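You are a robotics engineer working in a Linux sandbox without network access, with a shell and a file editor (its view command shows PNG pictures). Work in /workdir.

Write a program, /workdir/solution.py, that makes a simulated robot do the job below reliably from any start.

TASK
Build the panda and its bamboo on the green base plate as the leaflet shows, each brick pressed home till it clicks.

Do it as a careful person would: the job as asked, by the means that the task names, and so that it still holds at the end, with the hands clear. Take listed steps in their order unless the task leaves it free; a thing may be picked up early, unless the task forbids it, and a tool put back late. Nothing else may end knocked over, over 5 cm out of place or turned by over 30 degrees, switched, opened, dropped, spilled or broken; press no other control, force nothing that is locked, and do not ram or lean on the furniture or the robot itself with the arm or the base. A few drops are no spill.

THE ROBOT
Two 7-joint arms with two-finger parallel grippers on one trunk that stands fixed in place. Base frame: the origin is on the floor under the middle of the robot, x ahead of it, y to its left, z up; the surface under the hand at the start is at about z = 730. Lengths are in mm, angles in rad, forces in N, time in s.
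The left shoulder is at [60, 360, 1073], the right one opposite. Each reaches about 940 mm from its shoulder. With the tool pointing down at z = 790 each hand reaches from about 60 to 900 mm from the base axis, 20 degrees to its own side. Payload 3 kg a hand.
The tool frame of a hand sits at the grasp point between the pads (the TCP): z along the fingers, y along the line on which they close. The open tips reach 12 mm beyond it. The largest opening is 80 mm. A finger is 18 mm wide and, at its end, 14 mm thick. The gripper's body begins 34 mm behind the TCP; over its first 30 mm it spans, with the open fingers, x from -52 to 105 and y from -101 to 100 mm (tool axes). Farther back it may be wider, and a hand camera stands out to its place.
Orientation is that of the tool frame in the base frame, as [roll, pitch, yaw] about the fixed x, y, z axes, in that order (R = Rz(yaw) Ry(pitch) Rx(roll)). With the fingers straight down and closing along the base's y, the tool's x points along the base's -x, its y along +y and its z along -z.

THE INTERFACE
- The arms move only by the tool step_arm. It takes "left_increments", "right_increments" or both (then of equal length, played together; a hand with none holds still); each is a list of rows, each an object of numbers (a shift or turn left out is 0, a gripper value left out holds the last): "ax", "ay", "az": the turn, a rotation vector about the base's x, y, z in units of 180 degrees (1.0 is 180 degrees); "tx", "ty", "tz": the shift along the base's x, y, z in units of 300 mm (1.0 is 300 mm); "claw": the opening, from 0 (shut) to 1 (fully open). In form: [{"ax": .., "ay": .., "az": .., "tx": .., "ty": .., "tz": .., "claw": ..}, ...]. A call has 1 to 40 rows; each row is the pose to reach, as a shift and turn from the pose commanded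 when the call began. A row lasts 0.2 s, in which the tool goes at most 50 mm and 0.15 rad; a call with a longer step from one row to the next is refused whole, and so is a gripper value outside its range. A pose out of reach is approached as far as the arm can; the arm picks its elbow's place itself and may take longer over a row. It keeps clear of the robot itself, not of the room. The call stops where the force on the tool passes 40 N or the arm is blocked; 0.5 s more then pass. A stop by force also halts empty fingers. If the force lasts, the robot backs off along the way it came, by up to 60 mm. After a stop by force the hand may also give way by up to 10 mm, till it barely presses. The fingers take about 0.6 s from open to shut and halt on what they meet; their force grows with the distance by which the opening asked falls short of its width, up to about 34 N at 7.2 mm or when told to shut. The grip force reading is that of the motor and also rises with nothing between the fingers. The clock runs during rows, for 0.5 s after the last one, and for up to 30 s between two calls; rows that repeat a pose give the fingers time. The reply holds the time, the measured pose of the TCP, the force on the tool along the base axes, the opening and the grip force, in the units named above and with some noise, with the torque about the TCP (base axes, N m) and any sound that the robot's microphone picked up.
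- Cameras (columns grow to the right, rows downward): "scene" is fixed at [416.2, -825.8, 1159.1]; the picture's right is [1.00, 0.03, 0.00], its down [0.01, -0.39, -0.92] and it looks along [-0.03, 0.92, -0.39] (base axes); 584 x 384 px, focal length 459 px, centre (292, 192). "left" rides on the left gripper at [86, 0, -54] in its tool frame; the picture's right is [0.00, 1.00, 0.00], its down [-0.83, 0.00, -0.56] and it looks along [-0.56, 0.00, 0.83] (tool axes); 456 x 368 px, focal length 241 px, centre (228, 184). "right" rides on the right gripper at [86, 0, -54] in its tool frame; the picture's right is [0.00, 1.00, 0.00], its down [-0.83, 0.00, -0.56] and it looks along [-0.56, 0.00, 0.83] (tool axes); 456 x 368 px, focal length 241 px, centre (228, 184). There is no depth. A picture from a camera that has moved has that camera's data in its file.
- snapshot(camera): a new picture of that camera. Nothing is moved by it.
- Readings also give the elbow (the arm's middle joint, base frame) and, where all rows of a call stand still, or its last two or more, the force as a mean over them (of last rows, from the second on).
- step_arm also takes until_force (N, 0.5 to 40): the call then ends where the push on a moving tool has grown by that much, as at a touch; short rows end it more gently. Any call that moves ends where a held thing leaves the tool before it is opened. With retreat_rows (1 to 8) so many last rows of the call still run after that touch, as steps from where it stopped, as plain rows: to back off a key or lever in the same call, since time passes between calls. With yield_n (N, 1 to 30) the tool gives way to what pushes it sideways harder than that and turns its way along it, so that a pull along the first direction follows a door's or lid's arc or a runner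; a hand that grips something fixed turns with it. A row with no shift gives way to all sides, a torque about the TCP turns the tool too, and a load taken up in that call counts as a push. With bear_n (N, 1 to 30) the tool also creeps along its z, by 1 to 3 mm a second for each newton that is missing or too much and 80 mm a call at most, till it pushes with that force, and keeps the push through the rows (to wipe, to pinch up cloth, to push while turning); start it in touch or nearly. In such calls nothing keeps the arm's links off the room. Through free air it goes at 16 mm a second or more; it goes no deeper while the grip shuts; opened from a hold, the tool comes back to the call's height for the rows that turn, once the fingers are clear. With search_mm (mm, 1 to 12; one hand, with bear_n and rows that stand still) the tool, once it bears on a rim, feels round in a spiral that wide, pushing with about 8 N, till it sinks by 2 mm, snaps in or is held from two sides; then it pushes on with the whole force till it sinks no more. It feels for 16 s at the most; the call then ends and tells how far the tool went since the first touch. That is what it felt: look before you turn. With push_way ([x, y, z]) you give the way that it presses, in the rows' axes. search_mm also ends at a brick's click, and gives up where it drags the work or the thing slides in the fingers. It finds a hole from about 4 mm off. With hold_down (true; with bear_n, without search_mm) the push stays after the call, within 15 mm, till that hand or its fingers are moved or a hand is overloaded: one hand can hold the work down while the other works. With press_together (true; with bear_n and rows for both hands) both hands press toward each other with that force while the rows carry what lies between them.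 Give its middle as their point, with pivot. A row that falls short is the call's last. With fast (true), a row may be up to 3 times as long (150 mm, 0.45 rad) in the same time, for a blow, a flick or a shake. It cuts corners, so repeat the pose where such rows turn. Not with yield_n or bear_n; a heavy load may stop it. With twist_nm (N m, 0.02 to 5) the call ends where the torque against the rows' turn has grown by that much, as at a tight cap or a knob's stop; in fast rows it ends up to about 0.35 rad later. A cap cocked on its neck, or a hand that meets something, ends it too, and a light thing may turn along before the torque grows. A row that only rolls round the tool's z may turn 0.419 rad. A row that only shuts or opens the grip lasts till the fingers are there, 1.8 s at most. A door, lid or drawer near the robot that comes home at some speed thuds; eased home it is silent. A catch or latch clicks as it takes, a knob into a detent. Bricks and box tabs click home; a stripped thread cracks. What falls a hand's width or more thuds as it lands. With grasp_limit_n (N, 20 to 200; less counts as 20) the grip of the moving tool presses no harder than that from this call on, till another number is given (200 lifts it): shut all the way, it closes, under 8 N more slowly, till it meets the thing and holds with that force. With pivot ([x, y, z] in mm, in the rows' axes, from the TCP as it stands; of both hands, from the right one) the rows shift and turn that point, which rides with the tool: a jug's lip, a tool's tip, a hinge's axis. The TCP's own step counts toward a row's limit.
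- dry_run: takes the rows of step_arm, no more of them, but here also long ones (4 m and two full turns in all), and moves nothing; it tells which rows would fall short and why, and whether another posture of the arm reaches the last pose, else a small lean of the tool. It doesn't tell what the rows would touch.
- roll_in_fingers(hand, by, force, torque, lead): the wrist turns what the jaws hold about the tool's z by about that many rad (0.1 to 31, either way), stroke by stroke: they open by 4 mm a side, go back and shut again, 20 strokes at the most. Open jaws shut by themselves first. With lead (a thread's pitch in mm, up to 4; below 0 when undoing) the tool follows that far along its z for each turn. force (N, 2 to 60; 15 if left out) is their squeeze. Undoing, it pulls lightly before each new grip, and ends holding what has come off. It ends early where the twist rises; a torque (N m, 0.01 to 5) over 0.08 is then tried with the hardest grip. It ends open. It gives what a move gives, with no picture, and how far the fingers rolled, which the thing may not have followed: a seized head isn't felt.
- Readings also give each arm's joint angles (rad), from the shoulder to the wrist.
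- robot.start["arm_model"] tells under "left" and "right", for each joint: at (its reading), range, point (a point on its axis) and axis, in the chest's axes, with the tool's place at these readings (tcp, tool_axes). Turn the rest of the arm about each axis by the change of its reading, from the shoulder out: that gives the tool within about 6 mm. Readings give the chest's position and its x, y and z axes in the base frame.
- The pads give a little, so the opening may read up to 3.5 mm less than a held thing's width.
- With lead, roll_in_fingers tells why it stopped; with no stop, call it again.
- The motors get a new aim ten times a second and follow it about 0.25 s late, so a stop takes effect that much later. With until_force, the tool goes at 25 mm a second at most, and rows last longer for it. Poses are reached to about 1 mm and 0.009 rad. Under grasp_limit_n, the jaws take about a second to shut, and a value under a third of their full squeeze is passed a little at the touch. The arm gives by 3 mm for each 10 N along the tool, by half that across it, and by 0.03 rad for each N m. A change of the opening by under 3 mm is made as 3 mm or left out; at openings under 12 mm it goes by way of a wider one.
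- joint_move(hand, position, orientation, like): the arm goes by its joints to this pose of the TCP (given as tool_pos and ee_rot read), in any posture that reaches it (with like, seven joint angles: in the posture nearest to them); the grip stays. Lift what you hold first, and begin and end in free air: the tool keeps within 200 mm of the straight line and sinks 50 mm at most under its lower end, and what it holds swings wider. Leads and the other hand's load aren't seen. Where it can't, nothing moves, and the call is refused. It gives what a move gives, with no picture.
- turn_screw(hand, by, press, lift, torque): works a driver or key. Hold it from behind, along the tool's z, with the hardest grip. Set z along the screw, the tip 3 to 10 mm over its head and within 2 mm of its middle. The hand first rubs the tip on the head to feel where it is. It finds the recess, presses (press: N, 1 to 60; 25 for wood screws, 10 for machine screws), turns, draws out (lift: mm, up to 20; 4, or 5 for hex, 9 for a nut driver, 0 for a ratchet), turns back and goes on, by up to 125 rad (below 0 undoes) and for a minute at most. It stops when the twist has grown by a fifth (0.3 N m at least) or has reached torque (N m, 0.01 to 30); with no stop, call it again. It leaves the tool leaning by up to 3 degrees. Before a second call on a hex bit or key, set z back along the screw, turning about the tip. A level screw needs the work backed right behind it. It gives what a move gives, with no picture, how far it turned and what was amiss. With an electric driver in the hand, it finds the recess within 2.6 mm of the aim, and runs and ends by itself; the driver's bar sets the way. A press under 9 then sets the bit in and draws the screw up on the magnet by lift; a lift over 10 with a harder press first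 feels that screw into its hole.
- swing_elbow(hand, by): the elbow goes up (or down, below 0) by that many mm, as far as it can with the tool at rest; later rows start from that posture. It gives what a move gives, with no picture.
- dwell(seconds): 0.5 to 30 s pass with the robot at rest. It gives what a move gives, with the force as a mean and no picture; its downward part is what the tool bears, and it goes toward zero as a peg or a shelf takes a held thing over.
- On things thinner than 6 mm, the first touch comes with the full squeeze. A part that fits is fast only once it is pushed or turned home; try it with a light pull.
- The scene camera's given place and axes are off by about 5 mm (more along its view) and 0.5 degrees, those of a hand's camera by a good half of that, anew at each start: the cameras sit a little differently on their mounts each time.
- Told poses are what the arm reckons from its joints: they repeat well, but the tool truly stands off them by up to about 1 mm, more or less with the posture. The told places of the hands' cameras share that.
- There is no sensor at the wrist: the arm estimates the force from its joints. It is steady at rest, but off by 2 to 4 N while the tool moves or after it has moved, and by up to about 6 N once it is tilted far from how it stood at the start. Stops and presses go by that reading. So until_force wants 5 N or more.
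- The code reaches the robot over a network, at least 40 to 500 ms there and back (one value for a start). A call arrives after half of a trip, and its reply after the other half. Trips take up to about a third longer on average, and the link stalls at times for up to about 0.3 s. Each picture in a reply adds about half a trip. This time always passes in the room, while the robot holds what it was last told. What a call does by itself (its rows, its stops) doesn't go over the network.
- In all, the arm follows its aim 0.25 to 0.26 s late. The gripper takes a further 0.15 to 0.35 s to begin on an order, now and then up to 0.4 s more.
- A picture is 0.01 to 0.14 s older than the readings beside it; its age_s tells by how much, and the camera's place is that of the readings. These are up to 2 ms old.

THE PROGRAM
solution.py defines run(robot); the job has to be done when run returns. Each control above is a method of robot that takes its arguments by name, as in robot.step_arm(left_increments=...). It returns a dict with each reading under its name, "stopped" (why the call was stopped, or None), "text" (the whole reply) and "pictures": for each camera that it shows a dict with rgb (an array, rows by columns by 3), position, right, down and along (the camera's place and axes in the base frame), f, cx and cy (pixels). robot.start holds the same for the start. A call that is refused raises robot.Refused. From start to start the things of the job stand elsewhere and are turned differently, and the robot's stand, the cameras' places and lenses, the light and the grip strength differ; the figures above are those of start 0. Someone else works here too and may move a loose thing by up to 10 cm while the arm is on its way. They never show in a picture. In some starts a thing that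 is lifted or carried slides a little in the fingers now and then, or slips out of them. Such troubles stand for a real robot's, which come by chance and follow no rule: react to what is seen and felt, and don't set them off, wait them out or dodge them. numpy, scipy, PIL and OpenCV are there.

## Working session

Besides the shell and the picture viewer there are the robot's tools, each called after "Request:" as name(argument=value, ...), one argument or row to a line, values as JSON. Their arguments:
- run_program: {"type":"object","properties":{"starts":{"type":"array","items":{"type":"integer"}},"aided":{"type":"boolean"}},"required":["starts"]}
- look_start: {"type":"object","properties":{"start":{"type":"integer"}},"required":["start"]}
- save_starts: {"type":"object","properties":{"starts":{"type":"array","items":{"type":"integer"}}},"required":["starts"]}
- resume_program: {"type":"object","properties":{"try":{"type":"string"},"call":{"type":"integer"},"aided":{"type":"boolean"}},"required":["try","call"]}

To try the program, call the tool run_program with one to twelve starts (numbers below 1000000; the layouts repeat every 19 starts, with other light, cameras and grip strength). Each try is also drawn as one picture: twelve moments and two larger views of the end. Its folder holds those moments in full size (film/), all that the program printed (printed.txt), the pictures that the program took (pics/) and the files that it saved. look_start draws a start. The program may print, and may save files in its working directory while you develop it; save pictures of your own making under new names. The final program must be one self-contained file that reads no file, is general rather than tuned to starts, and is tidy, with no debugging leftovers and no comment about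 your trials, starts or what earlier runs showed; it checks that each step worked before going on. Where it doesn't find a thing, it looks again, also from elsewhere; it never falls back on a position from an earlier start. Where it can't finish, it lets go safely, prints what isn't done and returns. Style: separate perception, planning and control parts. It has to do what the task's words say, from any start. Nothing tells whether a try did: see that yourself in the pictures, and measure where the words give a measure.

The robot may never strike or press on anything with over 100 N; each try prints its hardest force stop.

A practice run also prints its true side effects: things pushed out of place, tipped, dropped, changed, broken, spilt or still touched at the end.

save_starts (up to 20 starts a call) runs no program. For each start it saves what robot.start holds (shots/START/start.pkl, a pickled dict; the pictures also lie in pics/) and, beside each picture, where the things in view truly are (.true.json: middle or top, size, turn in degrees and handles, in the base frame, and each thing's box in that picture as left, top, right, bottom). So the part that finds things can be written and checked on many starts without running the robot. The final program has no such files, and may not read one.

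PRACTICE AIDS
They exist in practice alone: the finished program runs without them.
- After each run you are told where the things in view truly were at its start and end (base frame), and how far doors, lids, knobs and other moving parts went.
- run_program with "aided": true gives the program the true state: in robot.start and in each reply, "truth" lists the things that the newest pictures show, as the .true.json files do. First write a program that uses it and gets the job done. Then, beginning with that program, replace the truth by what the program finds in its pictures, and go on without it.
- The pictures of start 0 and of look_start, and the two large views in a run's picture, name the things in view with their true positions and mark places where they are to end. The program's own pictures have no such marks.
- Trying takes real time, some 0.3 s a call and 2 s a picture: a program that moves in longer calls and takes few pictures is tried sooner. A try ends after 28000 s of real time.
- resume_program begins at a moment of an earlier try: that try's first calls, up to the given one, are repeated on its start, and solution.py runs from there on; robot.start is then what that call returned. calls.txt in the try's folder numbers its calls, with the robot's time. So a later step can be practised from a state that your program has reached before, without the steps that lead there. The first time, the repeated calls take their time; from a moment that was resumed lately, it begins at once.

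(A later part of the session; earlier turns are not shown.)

Request:
run_program(
  starts=[5,6,7,8,9,10,11,12,13,14,15,16],
)

```text
start 5: the program crashed; ended at 468 s after 260 calls; force stops 0; side effects: none; picture: runs/023_start5/film.png
truly, at the start (base frame, mm): green base plate middle [432.0, 101.0, 741.0], turned 91.0 degrees; white two-by-two brick middle [370.0, 580.0, 742.0], turned 18.0 degrees; black two-by-four brick middle [570.0, 122.0, 748.0], turned 150.0 degrees; black two-by-four brick middle [520.0, 14.0, 748.0], turned 108.0 degrees; white two-by-two building plate middle [335.0, 276.0, 741.0], turned 148.0 degrees; white two-by-two building plate middle [398.0, 339.0, 741.0], turned 42.0 degrees; white two-by-four brick middle [652.0, 393.0, 746.0], turned -145.0 degrees; black two-by-six brick middle [439.0, -53.0, 748.0], turned 94.0 degrees; white two-by-six brick middle [520.0, -177.0, 748.0], turned 99.0 degrees; white two-by-two brick middle [296.0, -161.0, 748.0], turned 87.0 degrees; black one-by-two brick middle [330.0, 478.0, 748.0], turned -45.0 degrees; black one-by-two brick middle [316.0, 135.0, 748.0], turned 48.0 degrees; white one-by-two brick middle [630.0, -149.0, 748.0], turned 135.0 degrees; white one-by-two brick middle [432.0, 550.0, 742.0], turned 167.0 degrees; white two-by-six brick middle [575.0, -276.0, 748.0], turned 152.0 degrees; black two-by-two brick middle [461.0, -146.0, 748.0], turned 161.0 degrees
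truly, at the end (base frame, mm): green base plate middle [430.0, 101.0, 741.0], turned 91.0 degrees; white two-by-two brick middle [370.0, 580.0, 742.0], turned 18.0 degrees; black two-by-four brick middle [430.0, 101.0, 754.0], turned -179.0 degrees; black two-by-four brick middle [432.0, 37.0, 754.0], turned -179.0 degrees; white two-by-two building plate middle [448.0, 38.0, 767.0], turned -179.0 degrees; white two-by-two building plate middle [446.0, 102.0, 767.0], turned 1.0 degrees; black two-by-six brick middle [415.0, 69.0, 793.0], turned 91.0 degrees; white two-by-six brick middle [416.0, 69.0, 812.0], turned 91.0 degrees; black one-by-two brick middle [330.0, 478.0, 748.0], turned -45.0 degrees; black one-by-two brick middle [316.0, 135.0, 748.0], turned 48.0 degrees; white one-by-two brick middle [630.0, -149.0, 748.0], turned 135.0 degrees; white one-by-two brick middle [432.0, 550.0, 742.0], turned 167.0 degrees; white two-by-six brick middle [575.0, -276.0, 748.0], turned 152.0 degrees; black two-by-two brick middle [461.0, -146.0, 748.0], turned 161.0 degrees; black two-by-two brick middle [361.0, 410.0, 748.0], turned -157.0 degrees; green two-by-two brick middle [593.0, 3.0, 748.0], turned 109.0 degrees
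The white 2x6 brick of step 6 is pressed down, but no click was heard.
Step 7: no hand gets at the white 2x2 brick.
Step 7: no hand gets at the white 2x2 brick.
Step 7: no hand gets at the white 2x2 brick.
Step 7: no hand gets at the white 2x2 brick.
Step 7: no hand gets at the white 2x2 brick.
Step 7: no hand gets at the white 2x2 brick.
too many setbacks

start 6: the program crashed; ended at 219 s after 161 calls; force stops 0; side effects: none; picture: runs/023_start6/film.png
truly, at the start (base frame, mm): green base plate middle [662.0, 30.0, 741.0], turned 179.0 degrees; white two-by-two brick middle [549.0, 480.0, 746.0], turned 20.0 degrees; black two-by-four brick middle [474.0, 181.0, 748.0], turned -79.0 degrees; black two-by-four brick middle [694.0, -87.0, 748.0], turned 75.0 degrees; white two-by-two building plate middle [650.0, 156.0, 741.0], turned 26.0 degrees; white two-by-two building plate middle [646.0, 295.0, 741.0], turned -5.0 degrees; white two-by-four brick middle [715.0, 453.0, 748.0], turned 9.0 degrees; black two-by-six brick middle [514.0, -188.0, 748.0], turned -145.0 degrees; white two-by-six brick middle [487.0, -292.0, 748.0], turned 81.0 degrees; white two-by-two brick middle [609.0, -331.0, 748.0], turned -23.0 degrees; black one-by-two brick middle [500.0, 404.0, 748.0], turned 110.0 degrees; black one-by-two brick middle [440.0, 479.0, 746.0], turned 121.0 degrees; white one-by-two brick middle [751.0, -235.0, 748.0], turned 155.0 degrees; white one-by-two brick middle [660.0, 361.0, 748.0], turned 147.0 degrees; white two-by-six brick middle [759.0, -333.0, 748.0], turned 103.0 degrees; black two-by-two brick middle [794.0, 104.0, 747.0], turned -8.0 degrees
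truly, at the end (base frame, mm): green base plate middle [662.0, 30.0, 741.0], turned 179.0 degrees; white two-by-two brick middle [549.0, 480.0, 746.0], turned 20.0 degrees; black two-by-four brick middle [474.0, 181.0, 748.0], turned -79.0 degrees; black two-by-four brick middle [694.0, -87.0, 748.0], turned 75.0 degrees; white two-by-two building plate middle [650.0, 156.0, 741.0], turned 26.0 degrees; white two-by-two building plate middle [646.0, 295.0, 741.0], turned -5.0 degrees; white two-by-four brick middle [715.0, 453.0, 748.0], turned 9.0 degrees; black two-by-six brick middle [514.0, -188.0, 748.0], turned -145.0 degrees; white two-by-six brick middle [487.0, -292.0, 748.0], turned 81.0 degrees; white two-by-two brick middle [609.0, -331.0, 748.0], turned -23.0 degrees; black one-by-two brick middle [500.0, 404.0, 748.0], turned 110.0 degrees; black one-by-two brick middle [440.0, 479.0, 746.0], turned 121.0 degrees; white one-by-two brick middle [660.0, 361.0, 748.0], turned 147.0 degrees; white two-by-six brick middle [759.0, -333.0, 748.0], turned 103.0 degrees; black two-by-two brick middle [794.0, 104.0, 747.0], turned -8.0 degrees; black two-by-two brick middle [634.0, 476.0, 746.0], turned -12.0 degrees
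Traceback (most recent call last):
  File "solution.py", line 2160, in run
    Builder(robot).build()
    ~~~~~~~~~~~~~~~~~~~~^^
  File "solution.py", line 2174, in g
    r = f(*a, **k); after(r, *a, **k); return r
  File "solution.py", line 2152, in build
    self.explore()
    ~~~~~~~~~~~~^^
  File "solution.py", line 2174, in g
    r = f(*a, **k); after(r, *a, **k); return r
  File "solution.py", line 1717, in explore
    raise Setback("the base plate couldn't be made out")
<run_path>.Setback: the base plate couldn't be made out

start 7: the program crashed; ended at 489 s after 454 calls; force stops 0; side effects: panda is still touched; picture: runs/023_start7/film.png
truly, at the start (base frame, mm): green base plate middle [580.0, -132.0, 741.0], turned -90.0 degrees; white two-by-two brick middle [614.0, 393.0, 748.0], turned 158.0 degrees; black two-by-four brick middle [563.0, 131.0, 748.0], turned -143.0 degrees; black two-by-four brick middle [721.0, -132.0, 748.0], turned -118.0 degrees; white two-by-two building plate middle [669.0, -20.0, 741.0], turned -30.0 degrees; white two-by-two building plate middle [593.0, 267.0, 741.0], turned 55.0 degrees; white two-by-four brick middle [768.0, 356.0, 745.0], turned -140.0 degrees; black two-by-six brick middle [447.0, 69.0, 748.0], turned -50.0 degrees; white two-by-six brick middle [442.0, -367.0, 748.0], turned 125.0 degrees; white two-by-two brick middle [563.0, -318.0, 748.0], turned 120.0 degrees; black one-by-two brick middle [746.0, 136.0, 746.0], turned 142.0 degrees; white one-by-two brick middle [413.0, -22.0, 748.0], turned -13.0 degrees; white one-by-two brick middle [523.0, 442.0, 742.0], turned 8.0 degrees; white two-by-six brick middle [700.0, -402.0, 748.0], turned 175.0 degrees; black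 two-by-two brick middle [422.0, -230.0, 748.0], turned 158.0 degrees; black two-by-two brick middle [426.0, 438.0, 745.0], turned -56.0 degrees
truly, at the end (base frame, mm): green base plate middle [581.0, -130.0, 741.0], turned -91.0 degrees; white two-by-two brick middle [564.0, -162.0, 831.0], turned 179.0 degrees; black two-by-four brick middle [581.0, -130.0, 754.0], turned 179.0 degrees; black two-by-four brick middle [580.0, -194.0, 754.0], turned -1.0 degrees; white two-by-two building plate middle [596.0, -194.0, 767.0], turned 0.0 degrees; white two-by-two building plate middle [597.0, -130.0, 767.0], turned 89.0 degrees; white two-by-four brick middle [564.0, -162.0, 773.0], turned 89.0 degrees; black two-by-six brick middle [564.0, -162.0, 793.0], turned -91.0 degrees; white two-by-six brick middle [564.0, -162.0, 812.0], turned 89.0 degrees; white two-by-two brick middle [564.0, -162.0, 754.0], turned 89.0 degrees; black one-by-two brick middle [564.0, -186.0, 831.0], turned -1.0 degrees; black one-by-two brick middle [565.0, -138.0, 831.0], turned 179.0 degrees; white one-by-two brick middle [564.0, -202.0, 831.0], turned -1.0 degrees; white one-by-two brick middle [521.0, 442.0, 922.0], turned 9.0 degrees; white two-by-six brick middle [700.0, -402.0, 748.0], turned 175.0 degrees; black two-by-two brick middle [422.0, -230.0, 748.0], turned 158.0 degrees
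Step 8: there is no room to put the brick down.
Step 8: there is no room to put the brick down.
Step 8: there is no room to put the brick down.
Step 8: there is no room to put the brick down.
Step 8: there is no room to put the brick down.
Step 8: there is no room to put the brick down.
too many setbacks

start 8: the program ran to its end; ended at 958 s after 548 calls; force stops 0; side effects: none; picture: runs/023_start8/film.png
truly, at the start (base frame, mm): green base plate middle [438.0, -213.0, 741.0], turned -176.0 degrees; white two-by-two brick middle [471.0, 218.0, 748.0], turned 134.0 degrees; black two-by-four brick middle [614.0, 103.0, 748.0], turned -120.0 degrees; black two-by-four brick middle [610.0, -273.0, 748.0], turned -29.0 degrees; white two-by-two building plate middle [583.0, 30.0, 741.0], turned -4.0 degrees; white two-by-two building plate middle [400.0, 318.0, 741.0], turned -154.0 degrees; white two-by-four brick middle [532.0, 377.0, 747.0], turned 144.0 degrees; black two-by-six brick middle [566.0, -179.0, 748.0], turned -76.0 degrees; white two-by-six brick middle [416.0, -435.0, 748.0], turned -1.0 degrees; white two-by-two brick middle [499.0, -459.0, 748.0], turned 81.0 degrees; black one-by-two brick middle [319.0, 203.0, 748.0], turned -126.0 degrees; black one-by-two brick middle [433.0, 109.0, 748.0], turned 172.0 degrees; white one-by-two brick middle [304.0, -248.0, 748.0], turned 11.0 degrees; white one-by-two brick middle [322.0, 345.0, 748.0], turned -167.0 degrees; white two-by-six brick middle [607.0, -437.0, 748.0], turned -55.0 degrees; black two-by-two brick middle [597.0, -17.0, 748.0], turned 97.0 degrees
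truly, at the end (base frame, mm): green base plate middle [434.0, -212.0, 741.0], turned -175.0 degrees; white two-by-two brick middle [401.0, -199.0, 831.0], turned -175.0 degrees; black two-by-four brick middle [434.0, -212.0, 754.0], turned -85.0 degrees; black two-by-four brick middle [370.0, -218.0, 754.0], turned 95.0 degrees; white two-by-two building plate middle [372.0, -234.0, 767.0], turned 5.0 degrees; white two-by-two building plate middle [435.0, -228.0, 767.0], turned -175.0 degrees; white two-by-four brick middle [401.0, -199.0, 773.0], turned 5.0 degrees; black two-by-six brick middle [401.0, -199.0, 793.0], turned -175.0 degrees; white two-by-six brick middle [401.0, -199.0, 812.0], turned 5.0 degrees; white two-by-two brick middle [401.0, -199.0, 754.0], turned 95.0 degrees; black one-by-two brick middle [425.0, -197.0, 831.0], turned -85.0 degrees; black one-by-two brick middle [377.0, -201.0, 831.0], turned -85.0 degrees; white one-by-two brick middle [441.0, -196.0, 831.0], turned 95.0 degrees; white one-by-two brick middle [361.0, -203.0, 831.0], turned -85.0 degrees; white two-by-six brick middle [401.0, -199.0, 850.0], turned 5.0 degrees; black two-by-two brick middle [369.0, -202.0, 870.0], turned -175.0 degrees

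start 9: the program ran to its end; ended at 754 s after 433 calls; force stops 0; side effects: none; picture: runs/023_start9/film.png
truly, at the start (base frame, mm): green base plate middle [409.0, -72.0, 741.0], turned -105.0 degrees; white two-by-two brick middle [462.0, 490.0, 745.0], turned -105.0 degrees; black two-by-four brick middle [488.0, 196.0, 748.0], turned 129.0 degrees; black two-by-four brick middle [294.0, 2.0, 748.0], turned -179.0 degrees; white two-by-two building plate middle [561.0, 221.0, 741.0], turned 2.0 degrees; white two-by-two building plate middle [391.0, 487.0, 739.0], turned -140.0 degrees; white two-by-four brick middle [531.0, 432.0, 748.0], turned -153.0 degrees; black two-by-six brick middle [589.0, -52.0, 748.0], turned -69.0 degrees; white two-by-six brick middle [319.0, -244.0, 748.0], turned 76.0 degrees; white two-by-two brick middle [382.0, -334.0, 748.0], turned -159.0 degrees; black one-by-two brick middle [247.0, 447.0, 748.0], turned 122.0 degrees; black one-by-two brick middle [539.0, 132.0, 748.0], turned -161.0 degrees; white one-by-two brick middle [520.0, -141.0, 748.0], turned 37.0 degrees; white one-by-two brick middle [268.0, 379.0, 748.0], turned -120.0 degrees; white two-by-six brick middle [530.0, -295.0, 748.0], turned -94.0 degrees; black two-by-two brick middle [546.0, 88.0, 748.0], turned 5.0 degrees
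truly, at the end (base frame, mm): green base plate middle [409.0, -66.0, 741.0], turned -106.0 degrees; white two-by-two brick middle [385.0, -92.0, 831.0], turned 164.0 degrees; black two-by-four brick middle [409.0, -66.0, 754.0], turned 164.0 degrees; black two-by-four brick middle [391.0, -128.0, 754.0], turned 164.0 degrees; white two-by-four brick middle [385.0, -92.0, 773.0], turned -106.0 degrees; black two-by-six brick middle [385.0, -92.0, 792.0], turned -106.0 degrees; white two-by-six brick middle [385.0, -92.0, 812.0], turned 74.0 degrees; black one-by-two brick middle [391.0, -69.0, 831.0], turned 164.0 degrees; white one-by-two brick middle [374.0, -131.0, 831.0], turned -15.0 degrees; white one-by-two brick middle [396.0, -54.0, 831.0], turned 164.0 degrees; white two-by-six brick middle [385.0, -92.0, 850.0], turned -106.0 degrees; black two-by-two brick middle [376.0, -123.0, 869.0], turned 74.0 degrees; black two-by-two brick middle [393.0, -62.0, 869.0], turned 164.0 degrees; green two-by-two brick middle [441.0, -9.0, 754.0], turned -106.0 degrees; yellow two-by-two brick middle [441.0, -9.0, 773.0], turned 165.0 degrees; green two-by-two brick middle [441.0, -9.0, 793.0], turned -15.0 degrees
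The white 2x6 brick of step 9 is pressed down, but no click was heard.

start 10: the program crashed; ended at 553 s after 334 calls; force stops 1, the hardest at 40 N; side effects: none; picture: runs/023_start10/film.png
truly, at the start (base frame, mm): green base plate middle [480.0, -123.0, 741.0], turned 1.0 degrees; white two-by-two brick middle [522.0, 306.0, 748.0], turned 36.0 degrees; black two-by-four brick middle [535.0, 106.0, 748.0], turned 79.0 degrees; black two-by-four brick middle [686.0, -321.0, 748.0], turned -89.0 degrees; white two-by-two building plate middle [751.0, 139.0, 739.0], turned -109.0 degrees; white two-by-two building plate middle [607.0, 317.0, 741.0], turned -149.0 degrees; white two-by-four brick middle [732.0, 213.0, 748.0], turned -113.0 degrees; black two-by-six brick middle [528.0, -310.0, 748.0], turned -89.0 degrees; white two-by-six brick middle [473.0, -490.0, 748.0], turned -179.0 degrees; white two-by-two brick middle [569.0, -438.0, 748.0], turned 174.0 degrees; black one-by-two brick middle [552.0, 253.0, 748.0], turned -60.0 degrees; black one-by-two brick middle [385.0, 19.0, 748.0], turned 120.0 degrees; white one-by-two brick middle [722.0, -216.0, 748.0], turned -37.0 degrees; white one-by-two brick middle [406.0, 317.0, 748.0], turned 144.0 degrees; white two-by-six brick middle [723.0, -491.0, 748.0], turned 81.0 degrees; black two-by-two brick middle [649.0, -192.0, 748.0], turned -25.0 degrees
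truly, at the end (base frame, mm): green base plate middle [478.0, -123.0, 741.0], turned 0.0 degrees; white two-by-two brick middle [446.0, -107.0, 831.0], turned 0.0 degrees; black two-by-four brick middle [414.0, -124.0, 754.0], turned 90.0 degrees; black two-by-four brick middle [478.0, -123.0, 754.0], turned -90.0 degrees; white two-by-two building plate middle [414.0, -140.0, 767.0], turned -89.0 degrees; white two-by-two building plate middle [478.0, -139.0, 767.0], turned -180.0 degrees; white two-by-four brick middle [446.0, -107.0, 773.0], turned -180.0 degrees; black two-by-six brick middle [446.0, -107.0, 793.0], turned -180.0 degrees; white two-by-six brick middle [446.0, -107.0, 812.0], turned -180.0 degrees; white two-by-two brick middle [446.0, -107.0, 754.0], turned -180.0 degrees; black one-by-two brick middle [470.0, -107.0, 831.0], turned -90.0 degrees; black one-by-two brick middle [422.0, -108.0, 831.0], turned 90.0 degrees; white one-by-two brick middle [406.0, -108.0, 831.0], turned 90.0 degrees; white one-by-two brick middle [486.0, -107.0, 831.0], turned 91.0 degrees; white two-by-six brick middle [723.0, -491.0, 748.0], turned 81.0 degrees; black two-by-two brick middle [649.0, -192.0, 748.0], turned -25.0 degrees
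Step 4: the brick slipped out of the fingers.
Step 9: no hand gets at the white 2x6 brick.
Step 9: no hand gets at the white 2x6 brick.
Step 9: no hand gets at the white 2x6 brick.
Step 9: no hand gets at the white 2x6 brick.
Step 9: no hand gets at the white 2x6 brick.
Step 9: no hand gets at the white 2x6 brick.
too many setbacks

start 11: the program crashed; ended at 688 s after 615 calls; force stops 0; side effects: none; picture: runs/023_start11/film.png
truly, at the start (base frame, mm): green base plate middle [405.0, 86.0, 741.0], turned 91.0 degrees; white two-by-two brick middle [258.0, 516.0, 748.0], turned 55.0 degrees; black two-by-four brick middle [571.0, 181.0, 748.0], turned -6.0 degrees; black two-by-four brick middle [556.0, -2.0, 748.0], turned -106.0 degrees; white two-by-two building plate middle [492.0, 209.0, 741.0], turned -112.0 degrees; white two-by-two building plate middle [428.0, 376.0, 741.0], turned -65.0 degrees; white two-by-four brick middle [524.0, 500.0, 748.0], turned -30.0 degrees; black two-by-six brick middle [432.0, -62.0, 748.0], turned -116.0 degrees; white two-by-six brick middle [361.0, -209.0, 748.0], turned 178.0 degrees; white two-by-two brick middle [445.0, -279.0, 748.0], turned 20.0 degrees; black one-by-two brick middle [258.0, 422.0, 748.0], turned -73.0 degrees; black one-by-two brick middle [296.0, 86.0, 748.0], turned -14.0 degrees; white one-by-two brick middle [293.0, 201.0, 748.0], turned -137.0 degrees; white one-by-two brick middle [240.0, 383.0, 748.0], turned 180.0 degrees; white two-by-six brick middle [539.0, -243.0, 748.0], turned 157.0 degrees; black two-by-two brick middle [601.0, 75.0, 746.0], turned -56.0 degrees
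truly, at the end (base frame, mm): green base plate middle [403.0, 90.0, 741.0], turned 91.0 degrees; white two-by-two brick middle [388.0, 57.0, 831.0], turned 1.0 degrees; black two-by-four brick middle [403.0, 90.0, 754.0], turned 1.0 degrees; black two-by-four brick middle [404.0, 26.0, 754.0], turned 1.0 degrees; white two-by-two building plate middle [420.0, 26.0, 767.0], turned -89.0 degrees; white two-by-two building plate middle [419.0, 90.0, 767.0], turned -89.0 degrees; black two-by-six brick middle [388.0, 57.0, 793.0], turned -89.0 degrees; white two-by-six brick middle [388.0, 57.0, 812.0], turned -89.0 degrees; black one-by-two brick middle [388.0, 33.0, 831.0], turned 1.0 degrees; black one-by-two brick middle [387.0, 81.0, 831.0], turned 1.0 degrees; white one-by-two brick middle [388.0, 17.0, 831.0], turned -179.0 degrees; white one-by-two brick middle [240.0, 383.0, 748.0], turned 180.0 degrees; white two-by-six brick middle [539.0, -243.0, 748.0], turned 157.0 degrees; black two-by-two brick middle [601.0, 75.0, 746.0], turned -56.0 degrees; black two-by-two brick middle [451.0, 504.0, 748.0], turned -33.0 degrees; green two-by-two brick middle [601.0, -123.0, 746.0], turned 141.0 degrees
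Step 6: the brick slipped out of the fingers.
Step 7: the brick slipped out of the fingers.
Step 8: no hand gets at the white 1x2 brick.
Step 8: no hand gets at the white 1x2 brick.
Step 8: no hand gets at the white 1x2 brick.
Step 8: no hand gets at the white 1x2 brick.
Step 8: no hand gets at the white 1x2 brick.
Step 8: no hand gets at the white 1x2 brick.
too many setbacks

start 12: the program crashed; ended at 799 s after 383 calls; force stops 0; side effects: none; picture: runs/023_start12/film.png
truly, at the start (base frame, mm): green base plate middle [471.0, -137.0, 741.0], turned -167.0 degrees; white two-by-two brick middle [449.0, 375.0, 747.0], turned 48.0 degrees; black two-by-four brick middle [650.0, -69.0, 748.0], turned -88.0 degrees; black two-by-four brick middle [727.0, -223.0, 748.0], turned -1.0 degrees; white two-by-two building plate middle [709.0, 169.0, 741.0], turned -13.0 degrees; white two-by-two building plate middle [541.0, 376.0, 740.0], turned -100.0 degrees; white two-by-four brick middle [694.0, 270.0, 748.0], turned 132.0 degrees; black two-by-six brick middle [448.0, 4.0, 748.0], turned 97.0 degrees; white two-by-six brick middle [512.0, -301.0, 748.0], turned -63.0 degrees; black one-by-two brick middle [569.0, 194.0, 748.0], turned -11.0 degrees; black one-by-two brick middle [737.0, 115.0, 748.0], turned 125.0 degrees; white one-by-two brick middle [397.0, 106.0, 748.0], turned 173.0 degrees; white one-by-two brick middle [392.0, 262.0, 748.0], turned -57.0 degrees; white two-by-six brick middle [670.0, -459.0, 748.0], turned -119.0 degrees; black two-by-two brick middle [411.0, -249.0, 748.0], turned 36.0 degrees; black two-by-two brick middle [601.0, 263.0, 748.0], turned 25.0 degrees
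truly, at the end (base frame, mm): green base plate middle [473.0, -134.0, 741.0], turned -168.0 degrees; white two-by-two brick middle [449.0, 376.0, 747.0], turned 48.0 degrees; black two-by-four brick middle [410.0, -147.0, 754.0], turned -78.0 degrees; black two-by-four brick middle [473.0, -134.0, 754.0], turned -78.0 degrees; white two-by-two building plate middle [414.0, -162.0, 767.0], turned 12.0 degrees; white two-by-two building plate middle [476.0, -149.0, 767.0], turned -168.0 degrees; white two-by-four brick middle [438.0, -125.0, 773.0], turned 12.0 degrees; black two-by-six brick middle [448.0, 4.0, 748.0], turned 97.0 degrees; white two-by-six brick middle [512.0, -301.0, 748.0], turned -63.0 degrees; white two-by-two brick middle [438.0, -124.0, 754.0], turned -78.0 degrees; black one-by-two brick middle [569.0, 194.0, 748.0], turned -12.0 degrees; black one-by-two brick middle [737.0, 115.0, 748.0], turned 125.0 degrees; white one-by-two brick middle [397.0, 106.0, 748.0], turned 173.0 degrees; white one-by-two brick middle [392.0, 262.0, 748.0], turned -57.0 degrees; white two-by-six brick middle [670.0, -459.0, 748.0], turned -119.0 degrees; black two-by-two brick middle [411.0, -249.0, 748.0], turned 36.0 degrees
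Step 5: a black 2x6 brick isn't to be found.
seat takes too long

start 13: the program ran to its end; ended at 726 s after 463 calls; force stops 0; side effects: none; picture: runs/023_start13/film.png
truly, at the start (base frame, mm): green base plate middle [515.0, 146.0, 741.0], turned 70.0 degrees; white two-by-two brick middle [599.0, 518.0, 746.0], turned 123.0 degrees; black two-by-four brick middle [729.0, 263.0, 748.0], turned -27.0 degrees; black two-by-four brick middle [678.0, 27.0, 748.0], turned 134.0 degrees; white two-by-two building plate middle [640.0, 306.0, 741.0], turned 18.0 degrees; white two-by-two building plate middle [614.0, 444.0, 741.0], turned 26.0 degrees; white two-by-four brick middle [744.0, 497.0, 748.0], turned 0.0 degrees; black two-by-six brick middle [704.0, 112.0, 748.0], turned 4.0 degrees; white two-by-six brick middle [523.0, -305.0, 748.0], turned 85.0 degrees; white two-by-two brick middle [439.0, -266.0, 748.0], turned 165.0 degrees; black one-by-two brick middle [521.0, 457.0, 748.0], turned -142.0 degrees; black one-by-two brick middle [595.0, 288.0, 748.0], turned -106.0 degrees; white one-by-two brick middle [380.0, 86.0, 747.0], turned 145.0 degrees; white one-by-two brick middle [478.0, 349.0, 748.0], turned -176.0 degrees; white two-by-six brick middle [690.0, -267.0, 748.0], turned 2.0 degrees; black two-by-two brick middle [655.0, 195.0, 748.0], turned -153.0 degrees
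truly, at the end (base frame, mm): green base plate middle [512.0, 150.0, 741.0], turned 71.0 degrees; white two-by-two brick middle [486.0, 125.0, 831.0], turned -19.0 degrees; black two-by-four brick middle [512.0, 150.0, 754.0], turned -19.0 degrees; black two-by-four brick middle [491.0, 90.0, 754.0], turned 161.0 degrees; white two-by-two building plate middle [506.0, 84.0, 767.0], turned -19.0 degrees; white two-by-two building plate middle [527.0, 145.0, 767.0], turned 71.0 degrees; white two-by-four brick middle [486.0, 125.0, 773.0], turned -109.0 degrees; black two-by-six brick middle [486.0, 125.0, 793.0], turned -109.0 degrees; white two-by-six brick middle [487.0, 125.0, 850.0], turned 71.0 degrees; black one-by-two brick middle [494.0, 148.0, 831.0], turned 161.0 degrees; black one-by-two brick middle [479.0, 102.0, 831.0], turned 161.0 degrees; white one-by-two brick middle [500.0, 163.0, 831.0], turned 161.0 degrees; white one-by-two brick middle [473.0, 87.0, 831.0], turned 161.0 degrees; white two-by-six brick middle [486.0, 125.0, 812.0], turned 71.0 degrees; black two-by-two brick middle [476.0, 95.0, 869.0], turned 161.0 degrees; black two-by-two brick middle [497.0, 155.0, 870.0], turned 161.0 degrees
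Step 4: the brick slipped out of the fingers.
The white 2x6 brick of step 9 is pressed down, but no click was heard.

start 14: the program ran to its end; ended at 727 s after 430 calls; force stops 0; side effects: none; picture: runs/023_start14/film.png
truly, at the start (base frame, mm): green base plate middle [600.0, -48.0, 741.0], turned -80.0 degrees; white two-by-two brick middle [622.0, 428.0, 746.0], turned 111.0 degrees; black two-by-four brick middle [485.0, 157.0, 748.0], turned 123.0 degrees; black two-by-four brick middle [740.0, 133.0, 748.0], turned 33.0 degrees; white two-by-two building plate middle [607.0, 166.0, 741.0], turned -36.0 degrees; white two-by-two building plate middle [629.0, 273.0, 741.0], turned 152.0 degrees; white two-by-four brick middle [763.0, 274.0, 748.0], turned 66.0 degrees; black two-by-six brick middle [747.0, -88.0, 748.0], turned 125.0 degrees; white two-by-six brick middle [484.0, -363.0, 748.0], turned 101.0 degrees; white two-by-two brick middle [592.0, -401.0, 748.0], turned 109.0 degrees; black one-by-two brick middle [483.0, 269.0, 748.0], turned -173.0 degrees; black one-by-two brick middle [449.0, -121.0, 748.0], turned -30.0 degrees; white one-by-two brick middle [562.0, 110.0, 748.0], turned 2.0 degrees; white one-by-two brick middle [473.0, 472.0, 742.0], turned 98.0 degrees; white two-by-six brick middle [720.0, -355.0, 748.0], turned 114.0 degrees; black two-by-two brick middle [753.0, 28.0, 748.0], turned 167.0 degrees
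truly, at the end (base frame, mm): green base plate middle [599.0, -49.0, 741.0], turned -81.0 degrees; white two-by-two brick middle [589.0, -83.0, 831.0], turned 9.0 degrees; black two-by-four brick middle [599.0, -49.0, 754.0], turned -171.0 degrees; black two-by-four brick middle [610.0, -112.0, 754.0], turned 9.0 degrees; white two-by-two building plate middle [626.0, -109.0, 767.0], turned 10.0 degrees; white two-by-two building plate middle [615.0, -46.0, 767.0], turned -171.0 degrees; white two-by-four brick middle [589.0, -83.0, 773.0], turned 99.0 degrees; black two-by-six brick middle [589.0, -83.0, 793.0], turned 99.0 degrees; white two-by-six brick middle [589.0, -83.0, 850.0], turned 99.0 degrees; black one-by-two brick middle [585.0, -59.0, 831.0], turned -170.0 degrees; white one-by-two brick middle [583.0, -44.0, 831.0], turned 9.0 degrees; white two-by-six brick middle [589.0, -83.0, 812.0], turned 99.0 degrees; black two-by-two brick middle [595.0, -115.0, 870.0], turned -171.0 degrees; black two-by-two brick middle [584.0, -51.0, 869.0], turned -171.0 degrees; green two-by-two brick middle [605.0, 17.0, 754.0], turned -170.0 degrees; yellow two-by-two brick middle [605.0, 17.0, 773.0], turned -81.0 degrees

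start 15: the program crashed; ended at 272 s after 154 calls; force stops 0; side effects: none; picture: runs/023_start15/film.png
truly, at the start (base frame, mm): green base plate middle [417.0, 97.0, 741.0], turned -116.0 degrees; white two-by-two brick middle [354.0, 363.0, 748.0], turned -106.0 degrees; black two-by-four brick middle [503.0, -99.0, 748.0], turned 101.0 degrees; black two-by-four brick middle [617.0, -167.0, 748.0], turned -27.0 degrees; white two-by-two building plate middle [690.0, 44.0, 741.0], turned 10.0 degrees; white two-by-two building plate middle [481.0, 406.0, 741.0], turned -88.0 degrees; white two-by-four brick middle [683.0, 293.0, 748.0], turned -130.0 degrees; black two-by-six brick middle [397.0, -95.0, 748.0], turned -161.0 degrees; white two-by-six brick middle [371.0, -273.0, 748.0], turned 101.0 degrees; white two-by-two brick middle [555.0, -270.0, 748.0], turned 127.0 degrees; black one-by-two brick middle [444.0, 347.0, 748.0], turned 103.0 degrees; black one-by-two brick middle [642.0, 228.0, 748.0], turned -174.0 degrees; white one-by-two brick middle [679.0, -151.0, 748.0], turned -78.0 degrees; white one-by-two brick middle [355.0, 435.0, 742.0], turned 148.0 degrees; white two-by-six brick middle [631.0, -359.0, 748.0], turned 78.0 degrees; black two-by-two brick middle [563.0, 76.0, 748.0], turned 105.0 degrees
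truly, at the end (base frame, mm): green base plate middle [417.0, 97.0, 741.0], turned -116.0 degrees; white two-by-two brick middle [354.0, 363.0, 748.0], turned -106.0 degrees; black two-by-four brick middle [503.0, -99.0, 748.0], turned 101.0 degrees; black two-by-four brick middle [617.0, -167.0, 748.0], turned -27.0 degrees; white two-by-two building plate middle [690.0, 44.0, 741.0], turned 10.0 degrees; white two-by-two building plate middle [481.0, 406.0, 741.0], turned -88.0 degrees; white two-by-four brick middle [683.0, 293.0, 748.0], turned -130.0 degrees; black two-by-six brick middle [397.0, -95.0, 748.0], turned -161.0 degrees; white two-by-six brick middle [371.0, -273.0, 748.0], turned 101.0 degrees; white two-by-two brick middle [555.0, -270.0, 748.0], turned 127.0 degrees; black one-by-two brick middle [444.0, 347.0, 748.0], turned 103.0 degrees; black one-by-two brick middle [642.0, 228.0, 748.0], turned -174.0 degrees; white one-by-two brick middle [679.0, -151.0, 748.0], turned -78.0 degrees; white one-by-two brick middle [355.0, 435.0, 742.0], turned 148.0 degrees; black two-by-two brick middle [563.0, 76.0, 748.0], turned 105.0 degrees; black two-by-two brick middle [546.0, 297.0, 748.0], turned 85.0 degrees
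Traceback (most recent call last):
  File "solution.py", line 2160, in run
    Builder(robot).build()
    ~~~~~~~~~~~~~~~~~~~~^^
  File "solution.py", line 2174, in g
    r = f(*a, **k); after(r, *a, **k); return r
  File "solution.py", line 2152, in build
    self.explore()
    ~~~~~~~~~~~~^^
  File "solution.py", line 2174, in g
    r = f(*a, **k); after(r, *a, **k); return r
  File "solution.py", line 1717, in explore
    raise Setback("the base plate couldn't be made out")
<run_path>.Setback: the base plate couldn't be made out

start 16: the program ran to its end; ended at 653 s after 475 calls; force stops 0; side effects: none; picture: runs/023_start16/film.png
truly, at the start (base frame, mm): green base plate middle [505.0, 87.0, 741.0], turned 91.0 degrees; white two-by-two brick middle [572.0, 517.0, 748.0], turned -6.0 degrees; black two-by-four brick middle [514.0, 232.0, 748.0], turned 79.0 degrees; black two-by-four brick middle [375.0, 74.0, 748.0], turned 152.0 degrees; white two-by-two building plate middle [679.0, 133.0, 741.0], turned -179.0 degrees; white two-by-two building plate middle [476.0, 408.0, 741.0], turned -6.0 degrees; white two-by-four brick middle [675.0, 503.0, 748.0], turned -93.0 degrees; black two-by-six brick middle [607.0, 121.0, 748.0], turned 72.0 degrees; white two-by-six brick middle [385.0, -255.0, 748.0], turned -167.0 degrees; white two-by-two brick middle [556.0, -223.0, 748.0], turned 163.0 degrees; black one-by-two brick middle [407.0, 504.0, 748.0], turned 25.0 degrees; black one-by-two brick middle [663.0, 257.0, 748.0], turned -166.0 degrees; white one-by-two brick middle [324.0, 10.0, 746.0], turned 42.0 degrees; white one-by-two brick middle [524.0, 381.0, 748.0], turned 34.0 degrees; white two-by-six brick middle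 [644.0, -227.0, 748.0], turned 122.0 degrees; black two-by-two brick middle [587.0, -102.0, 748.0], turned -163.0 degrees
truly, at the end (base frame, mm): green base plate middle [504.0, 90.0, 741.0], turned 90.0 degrees; white two-by-two brick middle [488.0, 58.0, 831.0], turned -90.0 degrees; black two-by-four brick middle [504.0, 90.0, 754.0], turned 0.0 degrees; white two-by-four brick middle [487.0, 58.0, 773.0], turned -90.0 degrees; black two-by-six brick middle [488.0, 58.0, 793.0], turned 90.0 degrees; white two-by-six brick middle [488.0, 58.0, 850.0], turned -91.0 degrees; black one-by-two brick middle [488.0, 82.0, 831.0], turned -1.0 degrees; white one-by-two brick middle [488.0, 98.0, 831.0], turned -1.0 degrees; white two-by-six brick middle [488.0, 58.0, 812.0], turned 90.0 degrees; black two-by-two brick middle [488.0, 26.0, 869.0], turned 180.0 degrees; black two-by-two brick middle [488.0, 90.0, 869.0], turned -1.0 degrees; green two-by-two brick middle [520.0, 154.0, 754.0], turned 90.0 degrees; yellow two-by-two brick middle [520.0, 154.0, 773.0], turned -90.0 degrees; green two-by-two brick middle [520.0, 154.0, 793.0], turned -90.0 degrees; yellow sock middle [555.0, 644.0, 755.0], its own corners (two of the hem, then the upper outer ends) [[576.0, 673.0, 737.0], [547.0, 596.0, 738.0], [561.0, 597.0, 746.0], [499.0, 619.0, 752.0]], the middle of its top edge [552.0, 671.0, 762.0], 31% lying open; blue sock tray middle [560.0, 675.0, 750.0], turned 90.0 degrees
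```

```bash
cd /workdir; grep -h "mount" runs/023_start*/log.txt | sed 's/  */ /g' | cut -c1-150 | head -60; ./lg 023_start6 | cut -c1-200 | head -30;  ./lg 023_start15 | cut -c1-200 | head -30
```

```text
 49.5 mount [0.65, 0.64, 0.63] [-3.8 -1.8 -3. -4.6 2.4 2.3] [ 480. -122.2 735.9] 1.2812181994677825 discord 7.2
 72.1 mount [0.7, 0.72, 0.7] [-0.4 -1.4 0.5 1.2 -1.2 -3.8] [ 480. -122.5 736.4] 1.33826913233992 discord 2.8
 50.3 mount [0.63, 0.72, 0.73] [ 0.2 0.7 -0.2 5.2 -5.4 -3.2] [404.9 86.3 736.3] 91.30385641602426 discord 5.5
 73.5 mount [0.72, 0.77, 0.78] [-1.5 1.2 -0.6 -2.2 -4.8 1.6] [404.6 85.7 735.7] 91.05870770211483 discord 5.5
 61.8 mount [0.58, 0.6, 0.58] [-1.5 -0.7 2.3 -9.6 -5.3 -7.9] [ 472.5 -136.8 737.6] 13.01565844646242 discord 7.4
 88.7 mount [0.65, 0.65, 0.68] [-1.6 -3. -1.4 -7.9 -6.7 1.6] [ 471.1 -136.9 736.1] 13.13226268922277 discord 10.0
 44.4 mount [0.72, 0.72, 0.7] [-1.9 -0. -2.2 -1.2 6.2 -0.2] [515.2 145.9 737. ] 70.28896786708403 discord 2.2
 70.0 mount [0.67, 0.55, 0.64] [-2.2 -1.6 -3.5 8.8 0.1 1.7] [514.8 147.1 736.6] 69.81725980969517 discord 7.4
 56.8 mount [0.69, 0.72, 0.7] [-2.3 2.7 3.2 3.5 1.2 -1.6] [600.3 -47.6 736.4] 99.85384360650102 discord 3.5
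 82.4 mount [0.79, 0.82, 0.81] [-3.7 -5.3 3.2 2.2 0.6 -3.1] [600.4 -47.4 736.5] 100.13712366626343 discord 3.1
 55.1 mount [0.73, 0.69, 0.68] [-0.3 0.4 -1.4 -0.7 3.6 -0. ] [417.5 96.4 736.6] 63.97754091773383 discord 5.7
 49.1 mount [0.61, 0.65, 0.66] [ 0.3 -0. 3.3 1.4 -0.9 6.3] [505.2 86.5 737.1] 91.04109288875635 discord 5.6
 70.8 mount [0.68, 0.74, 0.67] [-0.9 -2.4 5.7 -0.9 -0.2 -3.8] [504.7 86.9 736.3] 91.51231000346466 discord 7.2
 57.9 mount [0.69, 0.74, 0.74] [-2.6 2.4 1.7 -5.3 -3.5 -9.6] [431.6 101. 736.4] 91.53088146355219 discord 7.5
 81.6 mount [0.63, 0.68, 0.62] [ 4.3 -2.6 -3. -5.4 0.5 -3.9] [432.7 101.4 736.8] 91.1460528874302 discord 6.8
 102.9 mount [0.73, 0.73] [ 0.9 -1.5 -6.9 -7. -1.1 -1.1] [660.8 30.8 735.6] 178.29906550435817 discord 1.9
 45.9 mount [0.73, 0.75, 0.77] [ 0.9 -0.2 1.7 -3.2 -3.2 -9. ] [ 578.7 -132.1 735.3] 90.19710177786024 discord 5.7
 66.9 mount [0.63, 0.69, 0.62] [-1.4 -0.2 -0.8 -4.5 2.7 -1.5] [ 580.3 -132.5 736.3] 90.32154547233888 discord 5.0
 63.6 mount [0.65, 0.68] [ 0.2 4.6 -4. 4.6 -1.6 -5.1] [ 437.6 -212.5 735.9] 4.874268144973678 discord 5.7
 88.4 mount [0.7, 0.74, 0.71] [ 1.4 2.7 -3.5 2.3 -3. 1.3] [ 437.4 -212.5 735.8] 3.994544990381857 discord 4.0
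 52.4 mount [0.62, 0.65, 0.66] [ -4.4 -1.8 3. 2.3 5.3 -11.5] [409.2 -71.1 735.6] 74.97679620873713 discord 7.8
 76.5 mount [0.76, 0.78, 0.69] [ 0. 1. -2.6 -3.4 -3. -3.5] [409.2 -72. 736.3] 74.50364405929412 discord 5.8
 102.1 feel 5 touch
 102.9 mount [0.73, 0.73] [0.9 -1.5 -6.9 -7 -1.1 -1.1] [660.8 30.8 735.6] 178.29906550435817 discord 1.9
 162.4 unreachable right [(array([711.2, 18.7, 833.8]), -20, 17, 0.8)]
 208.6 unreachable right [(array([707.4, 15.2, 833.8]), -20, 17, 0.6)]
 216.1 unreachable right [(array([705.9, 9.4, 833.4]), 9, 0, 0.0)]
 218.5 SETBACK the base plate couldn't be made out
 50.7 feel 5 touch
 55.1 mount [0.73, 0.69, 0.68] [-0.3 0.4 -1.4 -0.7 3.6 -0 ] [417.5 96.4 736.6] 63.97754091773383 discord 5.7
 192.8 unreachable right [(array([465.1, 95.9, 836.9]), -19, 17, 0.0)]
 254.0 unreachable right [(array([466.4, 93.7, 836.9]), -19, 17, 0.0)]
 271.4 SETBACK the base plate couldn't be made out
```

```bash
cd /workdir && ./st 023
```

```text
023_start10
 4 W2x2p L-reloc !brick slipped out of the EXT L-reloc down L slid(-0.2 -2 0) p(0.2 -0.2 0.7) CLICK tip-0.4 99s
 5 W2x2p L-reloc down L slid(-0.3 -1.5 0.1) p(0.7 -0.1 0.6) CLICK tip-0.3 50s
 7 W2x6 R p(0.3 0.3 2.5) r2.3 r1.8 r1.2 CLICK tip-0.2 40s
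13 W2x6 !and gets at the white 2x !and gets at the white 2x !and gets at the white 2x !and gets at the white 2x !and gets at the white 2x !and gets at the white 2x !and gets at the white 2x
023_start11
 0 W2x2 R p(0.1 -0.5 4.1) HANGF p(-1.3 0.4 4.4) HANGF p(1.1 -0.3 4.2) HANGF CLICK p(0.3 0.8 -0.2) 74s
 4 W2x2p L slid(-0 -2 -0) p(0.6 0.2 0.2) CLICK tip-0.4 29s
 5 W2x2p L slid(-0.2 -1.9 0) p(0.6 0.1 0.9) CLICK tip-0.0 29s
 7 W2x6 L !brick slipped out of the EXT R p(0.1 0.1 3.1) r3 r2.3 r1.7 r0.7 CLICK tip0.1 92s
 9 B1x2 L !brick slipped out of the EXT R p(-0.8 0.2 4.2) CLICK tip0.3 91s
10 B1x2 R-reloc down R p(0.4 -0.1 0.4) CLICK tip0.3 49s
11 W1x2 R slid(-0.1 -1.7 0) p(-0.5 0 1.2) CLICK tip0.2 31s
12 W1x2 !and gets at the white 1x !and gets at the white 1x !and gets at the white 1x !and gets at the white 1x !and gets at the white 1x !and gets at the white 1x !and gets at the white 1x
023_start12
 2 B2x4 R-reloc down R CLICK p(0.4 0.3 -0.5) 41s
 3 W2x4 L EXT L slid(0 -2.1 0) CLICK p(-0.2 0.1 0.2) 62s
 4 W2x2p L slid(0 -2.8 0) p(-0.3 -0.3 3.7) HANGF p(-0 0.4 1) CLICK tip-0.4 42s
 5 W2x2p L-reloc down L slid(1.4 -2.7 -0) p(0.6 0.3 0.8) CLICK tip-0.4 50s
 6 B2x6 L EXF EXF EXF EXF EXF EXF EXF EXF EXF !ack 2x6 brick isn't to b EXF EXF EXF EXF
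023_start13
 2 B2x4 L-reloc down L p(-0.1 -1 3.7) r1 CLICK tip-0.1 48s
 4 W2x2p L !brick slipped out of the EXT L-reloc down L slid(-0.2 -1.4 -0) p(0.7 -1 0.6) CLICK tip-0.1 78s
 5 W2x2p L slid(-0.2 -1.6 0.1) p(0.9 -0.1 0.5) CLICK tip-0.6 26s
 7 W2x6 R p(0.3 0.1 2.9) r3.1 r2.5 r2.4 r1.6 slid(0.4 -0.4 19.4) tip1.1 tip0.5 CLICK tip0.1 51s
 8 W2x2 L-reloc down L CLICK p(-0.1 -0.1 -0.3) 42s
12 W1x2 L-reloc down L slid(-0.2 0.8 33.2) CLICK p(-0.9 0.7 -0.6) POP CLICK tip-1.6 42s
13 W2x6 R p(-0.4 -0.3 2.9) r2.9 r2.6 r2.2 r2 HANGT p(0.4 0.3 -1.6) tip2.1 tip1.1 POP tip0.3 CLICK tip-0.1 tip-0.3 tip-0.0 tip-0.0infinfinfinfinf 82s
14 B2x2 L p(0.2 0.4 4.6) CLICK p(-1 -0 0.8) 31s
19 E2x2
023_start14
 4 W2x2p L slid(-0.1 -2.4 0.1) p(0.9 0.1 1.2) CLICK tip0.0 30s
 5 W2x2p L slid(-0 -2.2 -0) p(-0.3 -0.6 1.1) CLICK tip0.0 30s
 6 B2x6 R p(-0.7 0.8 4) r3.7 r0.7 CLICK tip-0.2 38s
 7 W2x6 R slid(1.6 1.5 -0.6) p(-0.1 0.2 2.6) r2.5 r2 r1.6 r1 HANGT p(1 -1.5 0.2) CLICK tip-0.3 37s
 8 W2x2 L-reloc down L CLICK p(-0.4 -0.5 0.2) 44s
 9 B1x2 L slid(-0 -1.9 0) p(0.6 0.4 1) CLICK tip-0.2 30s
10 B1x2 L slid(1.5 4.2 0) CLICK p(-0.8 -0.3 1.7) tip-0.1 31s
13 W2x6 R p(0.3 -0.3 3.4) r3.2 r2.8 r2.5 r1.8 HANGT p(0.7 0 -1.3) tip1.7 tip0.7 CLICK tip0.1 59s
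15 B2x2 L p(-0.4 0.7 0.4) CLICK tip-0.0 34s
16 G2x2 R slid(-0.4 -1.7 -0) p(0.7 -0.3 3.9) HANGF CLICK p(-0.4 -0 -0.1) 48s
17 O2x2 L p(-2 -1.6 4) HANGF CLICK p(-0.2 -0.5 0.3) 43s
19 E2x2
023_start15
None
023_start16
 4 W2x2p L slid(-0.1 -3.7 0) down L slid(0.1 -1.7 -0) p(0.6 0.6 -0) CLICK tip-0.5 42s
 5 W2x2p L slid(-0.2 -2.6 0.1) p(0.2 -0.2 0.5) CLICK tip-0.9 27s
 7 W2x6 R p(0.3 0.5 2.7) r2.6 r2.1 r1.4 r0.9 tip0.2 tip0.3 CLICK tip-0.1 49s
12 W1x2 L-reloc down L p(-0.2 -0.3 3.7) HANGF CLICK p(-2 0 -0.4) POP CLICK 45s
13 W2x6 L slid(0.4 -1.5 -0.3) p(-0.4 -0.2 2.8) r2.7 r2 r1.7 r0.7 tip-0.2 tip-0.1 CLICK tip-0.2 45s
14 B2x2 L slid(0.2 -1.9 0) p(-0.1 0.4 4) HANGF p(-1.1 0.3 -0) CLICK tip-0.2 33s
15 B2x2 L slid(0.2 -1.7 0.1) p(0.4 0.1 4.6) p(-0.4 -0 4.6) HANGT p(-1.4 -0.2 2.1) CLICK tip-0.0 33s
16 G2x2 L slid(-0.3 -1.7 0.1) p(0.4 0.5 4.2) HANGT p(0.3 -0.3 2.1) CLICK tip-0.2 28s
17 O2x2 L slid(-0.2 -1.5 0) p(-0.2 -0.2 4.1) HANGT p(-0.8 -1 3.1) CLICK tip-0.3 30s
18 G2x2 L slid(-0.3 -1.9 -0) p(0.4 -0 4.4) p(-0.3 -0.9 4.7) p(1.2 -0.6 5) CLICK p(0.2 0.9 1.1) 47s
19 E2x2
023_start5
 3 W2x4 L-reloc down L p(0.1 -0.5 4.2) r1.2 tip0.4 tip0.5 tip0.4 tip0.4 tip0.4 CLICK tip0.5 97s
 4 W2x2p L slid(-0 -1.9 0) p(0.9 0.2 1) CLICK tip-0.4 31s
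 5 W2x2p L slid(-0.2 -1.9 0.1) p(-0.8 0.2 5) p(-0.1 0 0.9) CLICK tip-0.1 44s
 7 W2x6 L slid(-0.9 -0.7 -0.1) p(-0.2 0 2.6) r2.4 r1.5 r1.2 tip0.4 tip0.0 tip0.0 tip0.0 tip0.1 tip0.3 tip0.4 80s
 8 W2x2 !and gets at the white 2x !and gets at the white 2x !and gets at the white 2x !and gets at the white 2x !and gets at the white 2x !and gets at the white 2x !and gets at the white 2x
023_start6
None
023_start7
 0 W2x2 R p(-0.6 -0.9 3.8) HANGT p(-0.9 -0.2 2.6) CLICK tip0.3 47s
 1 B2x4 R p(-0.3 0.1 4.2) r2.8 r0.6 tip0.3 CLICK tip0.0 38s
 3 W2x4 L-reloc down L CLICK p(-0.1 -0.4 0) 39s
 4 W2x2p L slid(-1.4 -0.7 -0.1) p(0.1 0.5 -0) CLICK tip-0.2 27s
 5 W2x2p L p(0.1 -0.2 0.4) CLICK tip-0.1 27s
 7 W2x6 L p(0 -0.4 2.7) r2.5 r2.3 r2.3 r1.9 HANGT p(0.1 -1.1 2.9) tip0.7 tip0.4 CLICK tip0.1 48s
 9 B1x2 L p(-0.6 -0.6 4.6) CLICK p(-0.2 0.5 0) 32s
10 B1x2 L-reloc down L CLICK p(-0 -0.5 0.6) 34s
12 W1x2 L-reloc !e is no room to put the  !e is no room to put the  !e is no room to put the  !e is no room to put the  !e is no room to put the  !e is no room to put the  !e is no room to put the 
023_start8
 3 W2x4 L-reloc down L CLICK p(0.1 -0.3 0.4) 50s
 4 W2x2p L slid(-0.2 -1.8 0.1) p(0.3 -0.6 0.6) CLICK tip-0.5 31s
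 5 W2x2p L slid(0 -2.3 0) p(0.6 -0.2 0.5) CLICK tip-0.7 33s
12 W1x2 L-reloc down L slid(-0 -1.4 0) CLICK p(0.4 0.1 -0.1) 52s
13 W2x6 R p(-0.4 -0 2.1) r0 tip-0.1 tip-0.3 CLICK tip-0.3 52s
15 B2x2 R p(-0.7 -0.1 3.8) CLICK tip-0.2 33s
16 G2x2 R slid(-0.2 -1.4 0) CLICK p(-0.3 -0.3 0.3) POP CLICK tip0.3 30s
17 O2x2 L-reloc down L down L down L down L down L down L down L down L down R-reloc down R CLICK p(-0.1 0.1 -0.1) 258s
18 G2x2 L slid(-0.5 -2.2 0) p(0.4 -1.2 4.3) HANGF CLICK p(-0.6 -0.4 0.7) 52s
19 E2x2
023_start9
 0 W2x2 R p(-0.9 -0 4.1) CLICK tip0.0 48s
 4 W2x2p L slid(0 -1.7 0) p(0.6 0.3 -0.3) CLICK tip-0.6 31s
 5 W2x2p L-reloc down L slid(-0.1 -2 -0) p(0.6 -0 -0.2) CLICK tip-0.6 50s
 7 W2x6 L p(-0.3 -0.3 2.7) r2.3 r1.5 r1 slid(0.4 -0.4 26.7) CLICK tip-0.5 34s
 8 W2x2 L-reloc down L CLICK p(-0.1 0 0.3) 42s
11 W1x2 L slid(0.3 -1.5 0) CLICK p(-0 -0.1 0) POP CLICK tip-0.2 31s
12 W1x2 L p(-0.7 0.3 3.9) CLICK tip-1.3 38s
13 W2x6 R p(-0.3 0.2 2.8) r1 tip0.7 tip0.5 POP tip0.1 tip0.2 tip-0.1 CLICK tip-0.2 tip0.1infinfinfinfinf 81s
14 B2x2 R slid(0.1 -1.4 0) p(0.7 -0 3.9) HANGF CLICK p(-0.5 -0.6 -0.3) 34s
16 G2x2 L CLICK p(-0.2 0.1 -0.1) POP CLICK tip0.1 31s
17 O2x2 L p(0 -0.5 5.2) p(-1.4 -0.7 4.5) CLICK p(0.7 -0.2 0.3) 44s
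19 E2x2
```

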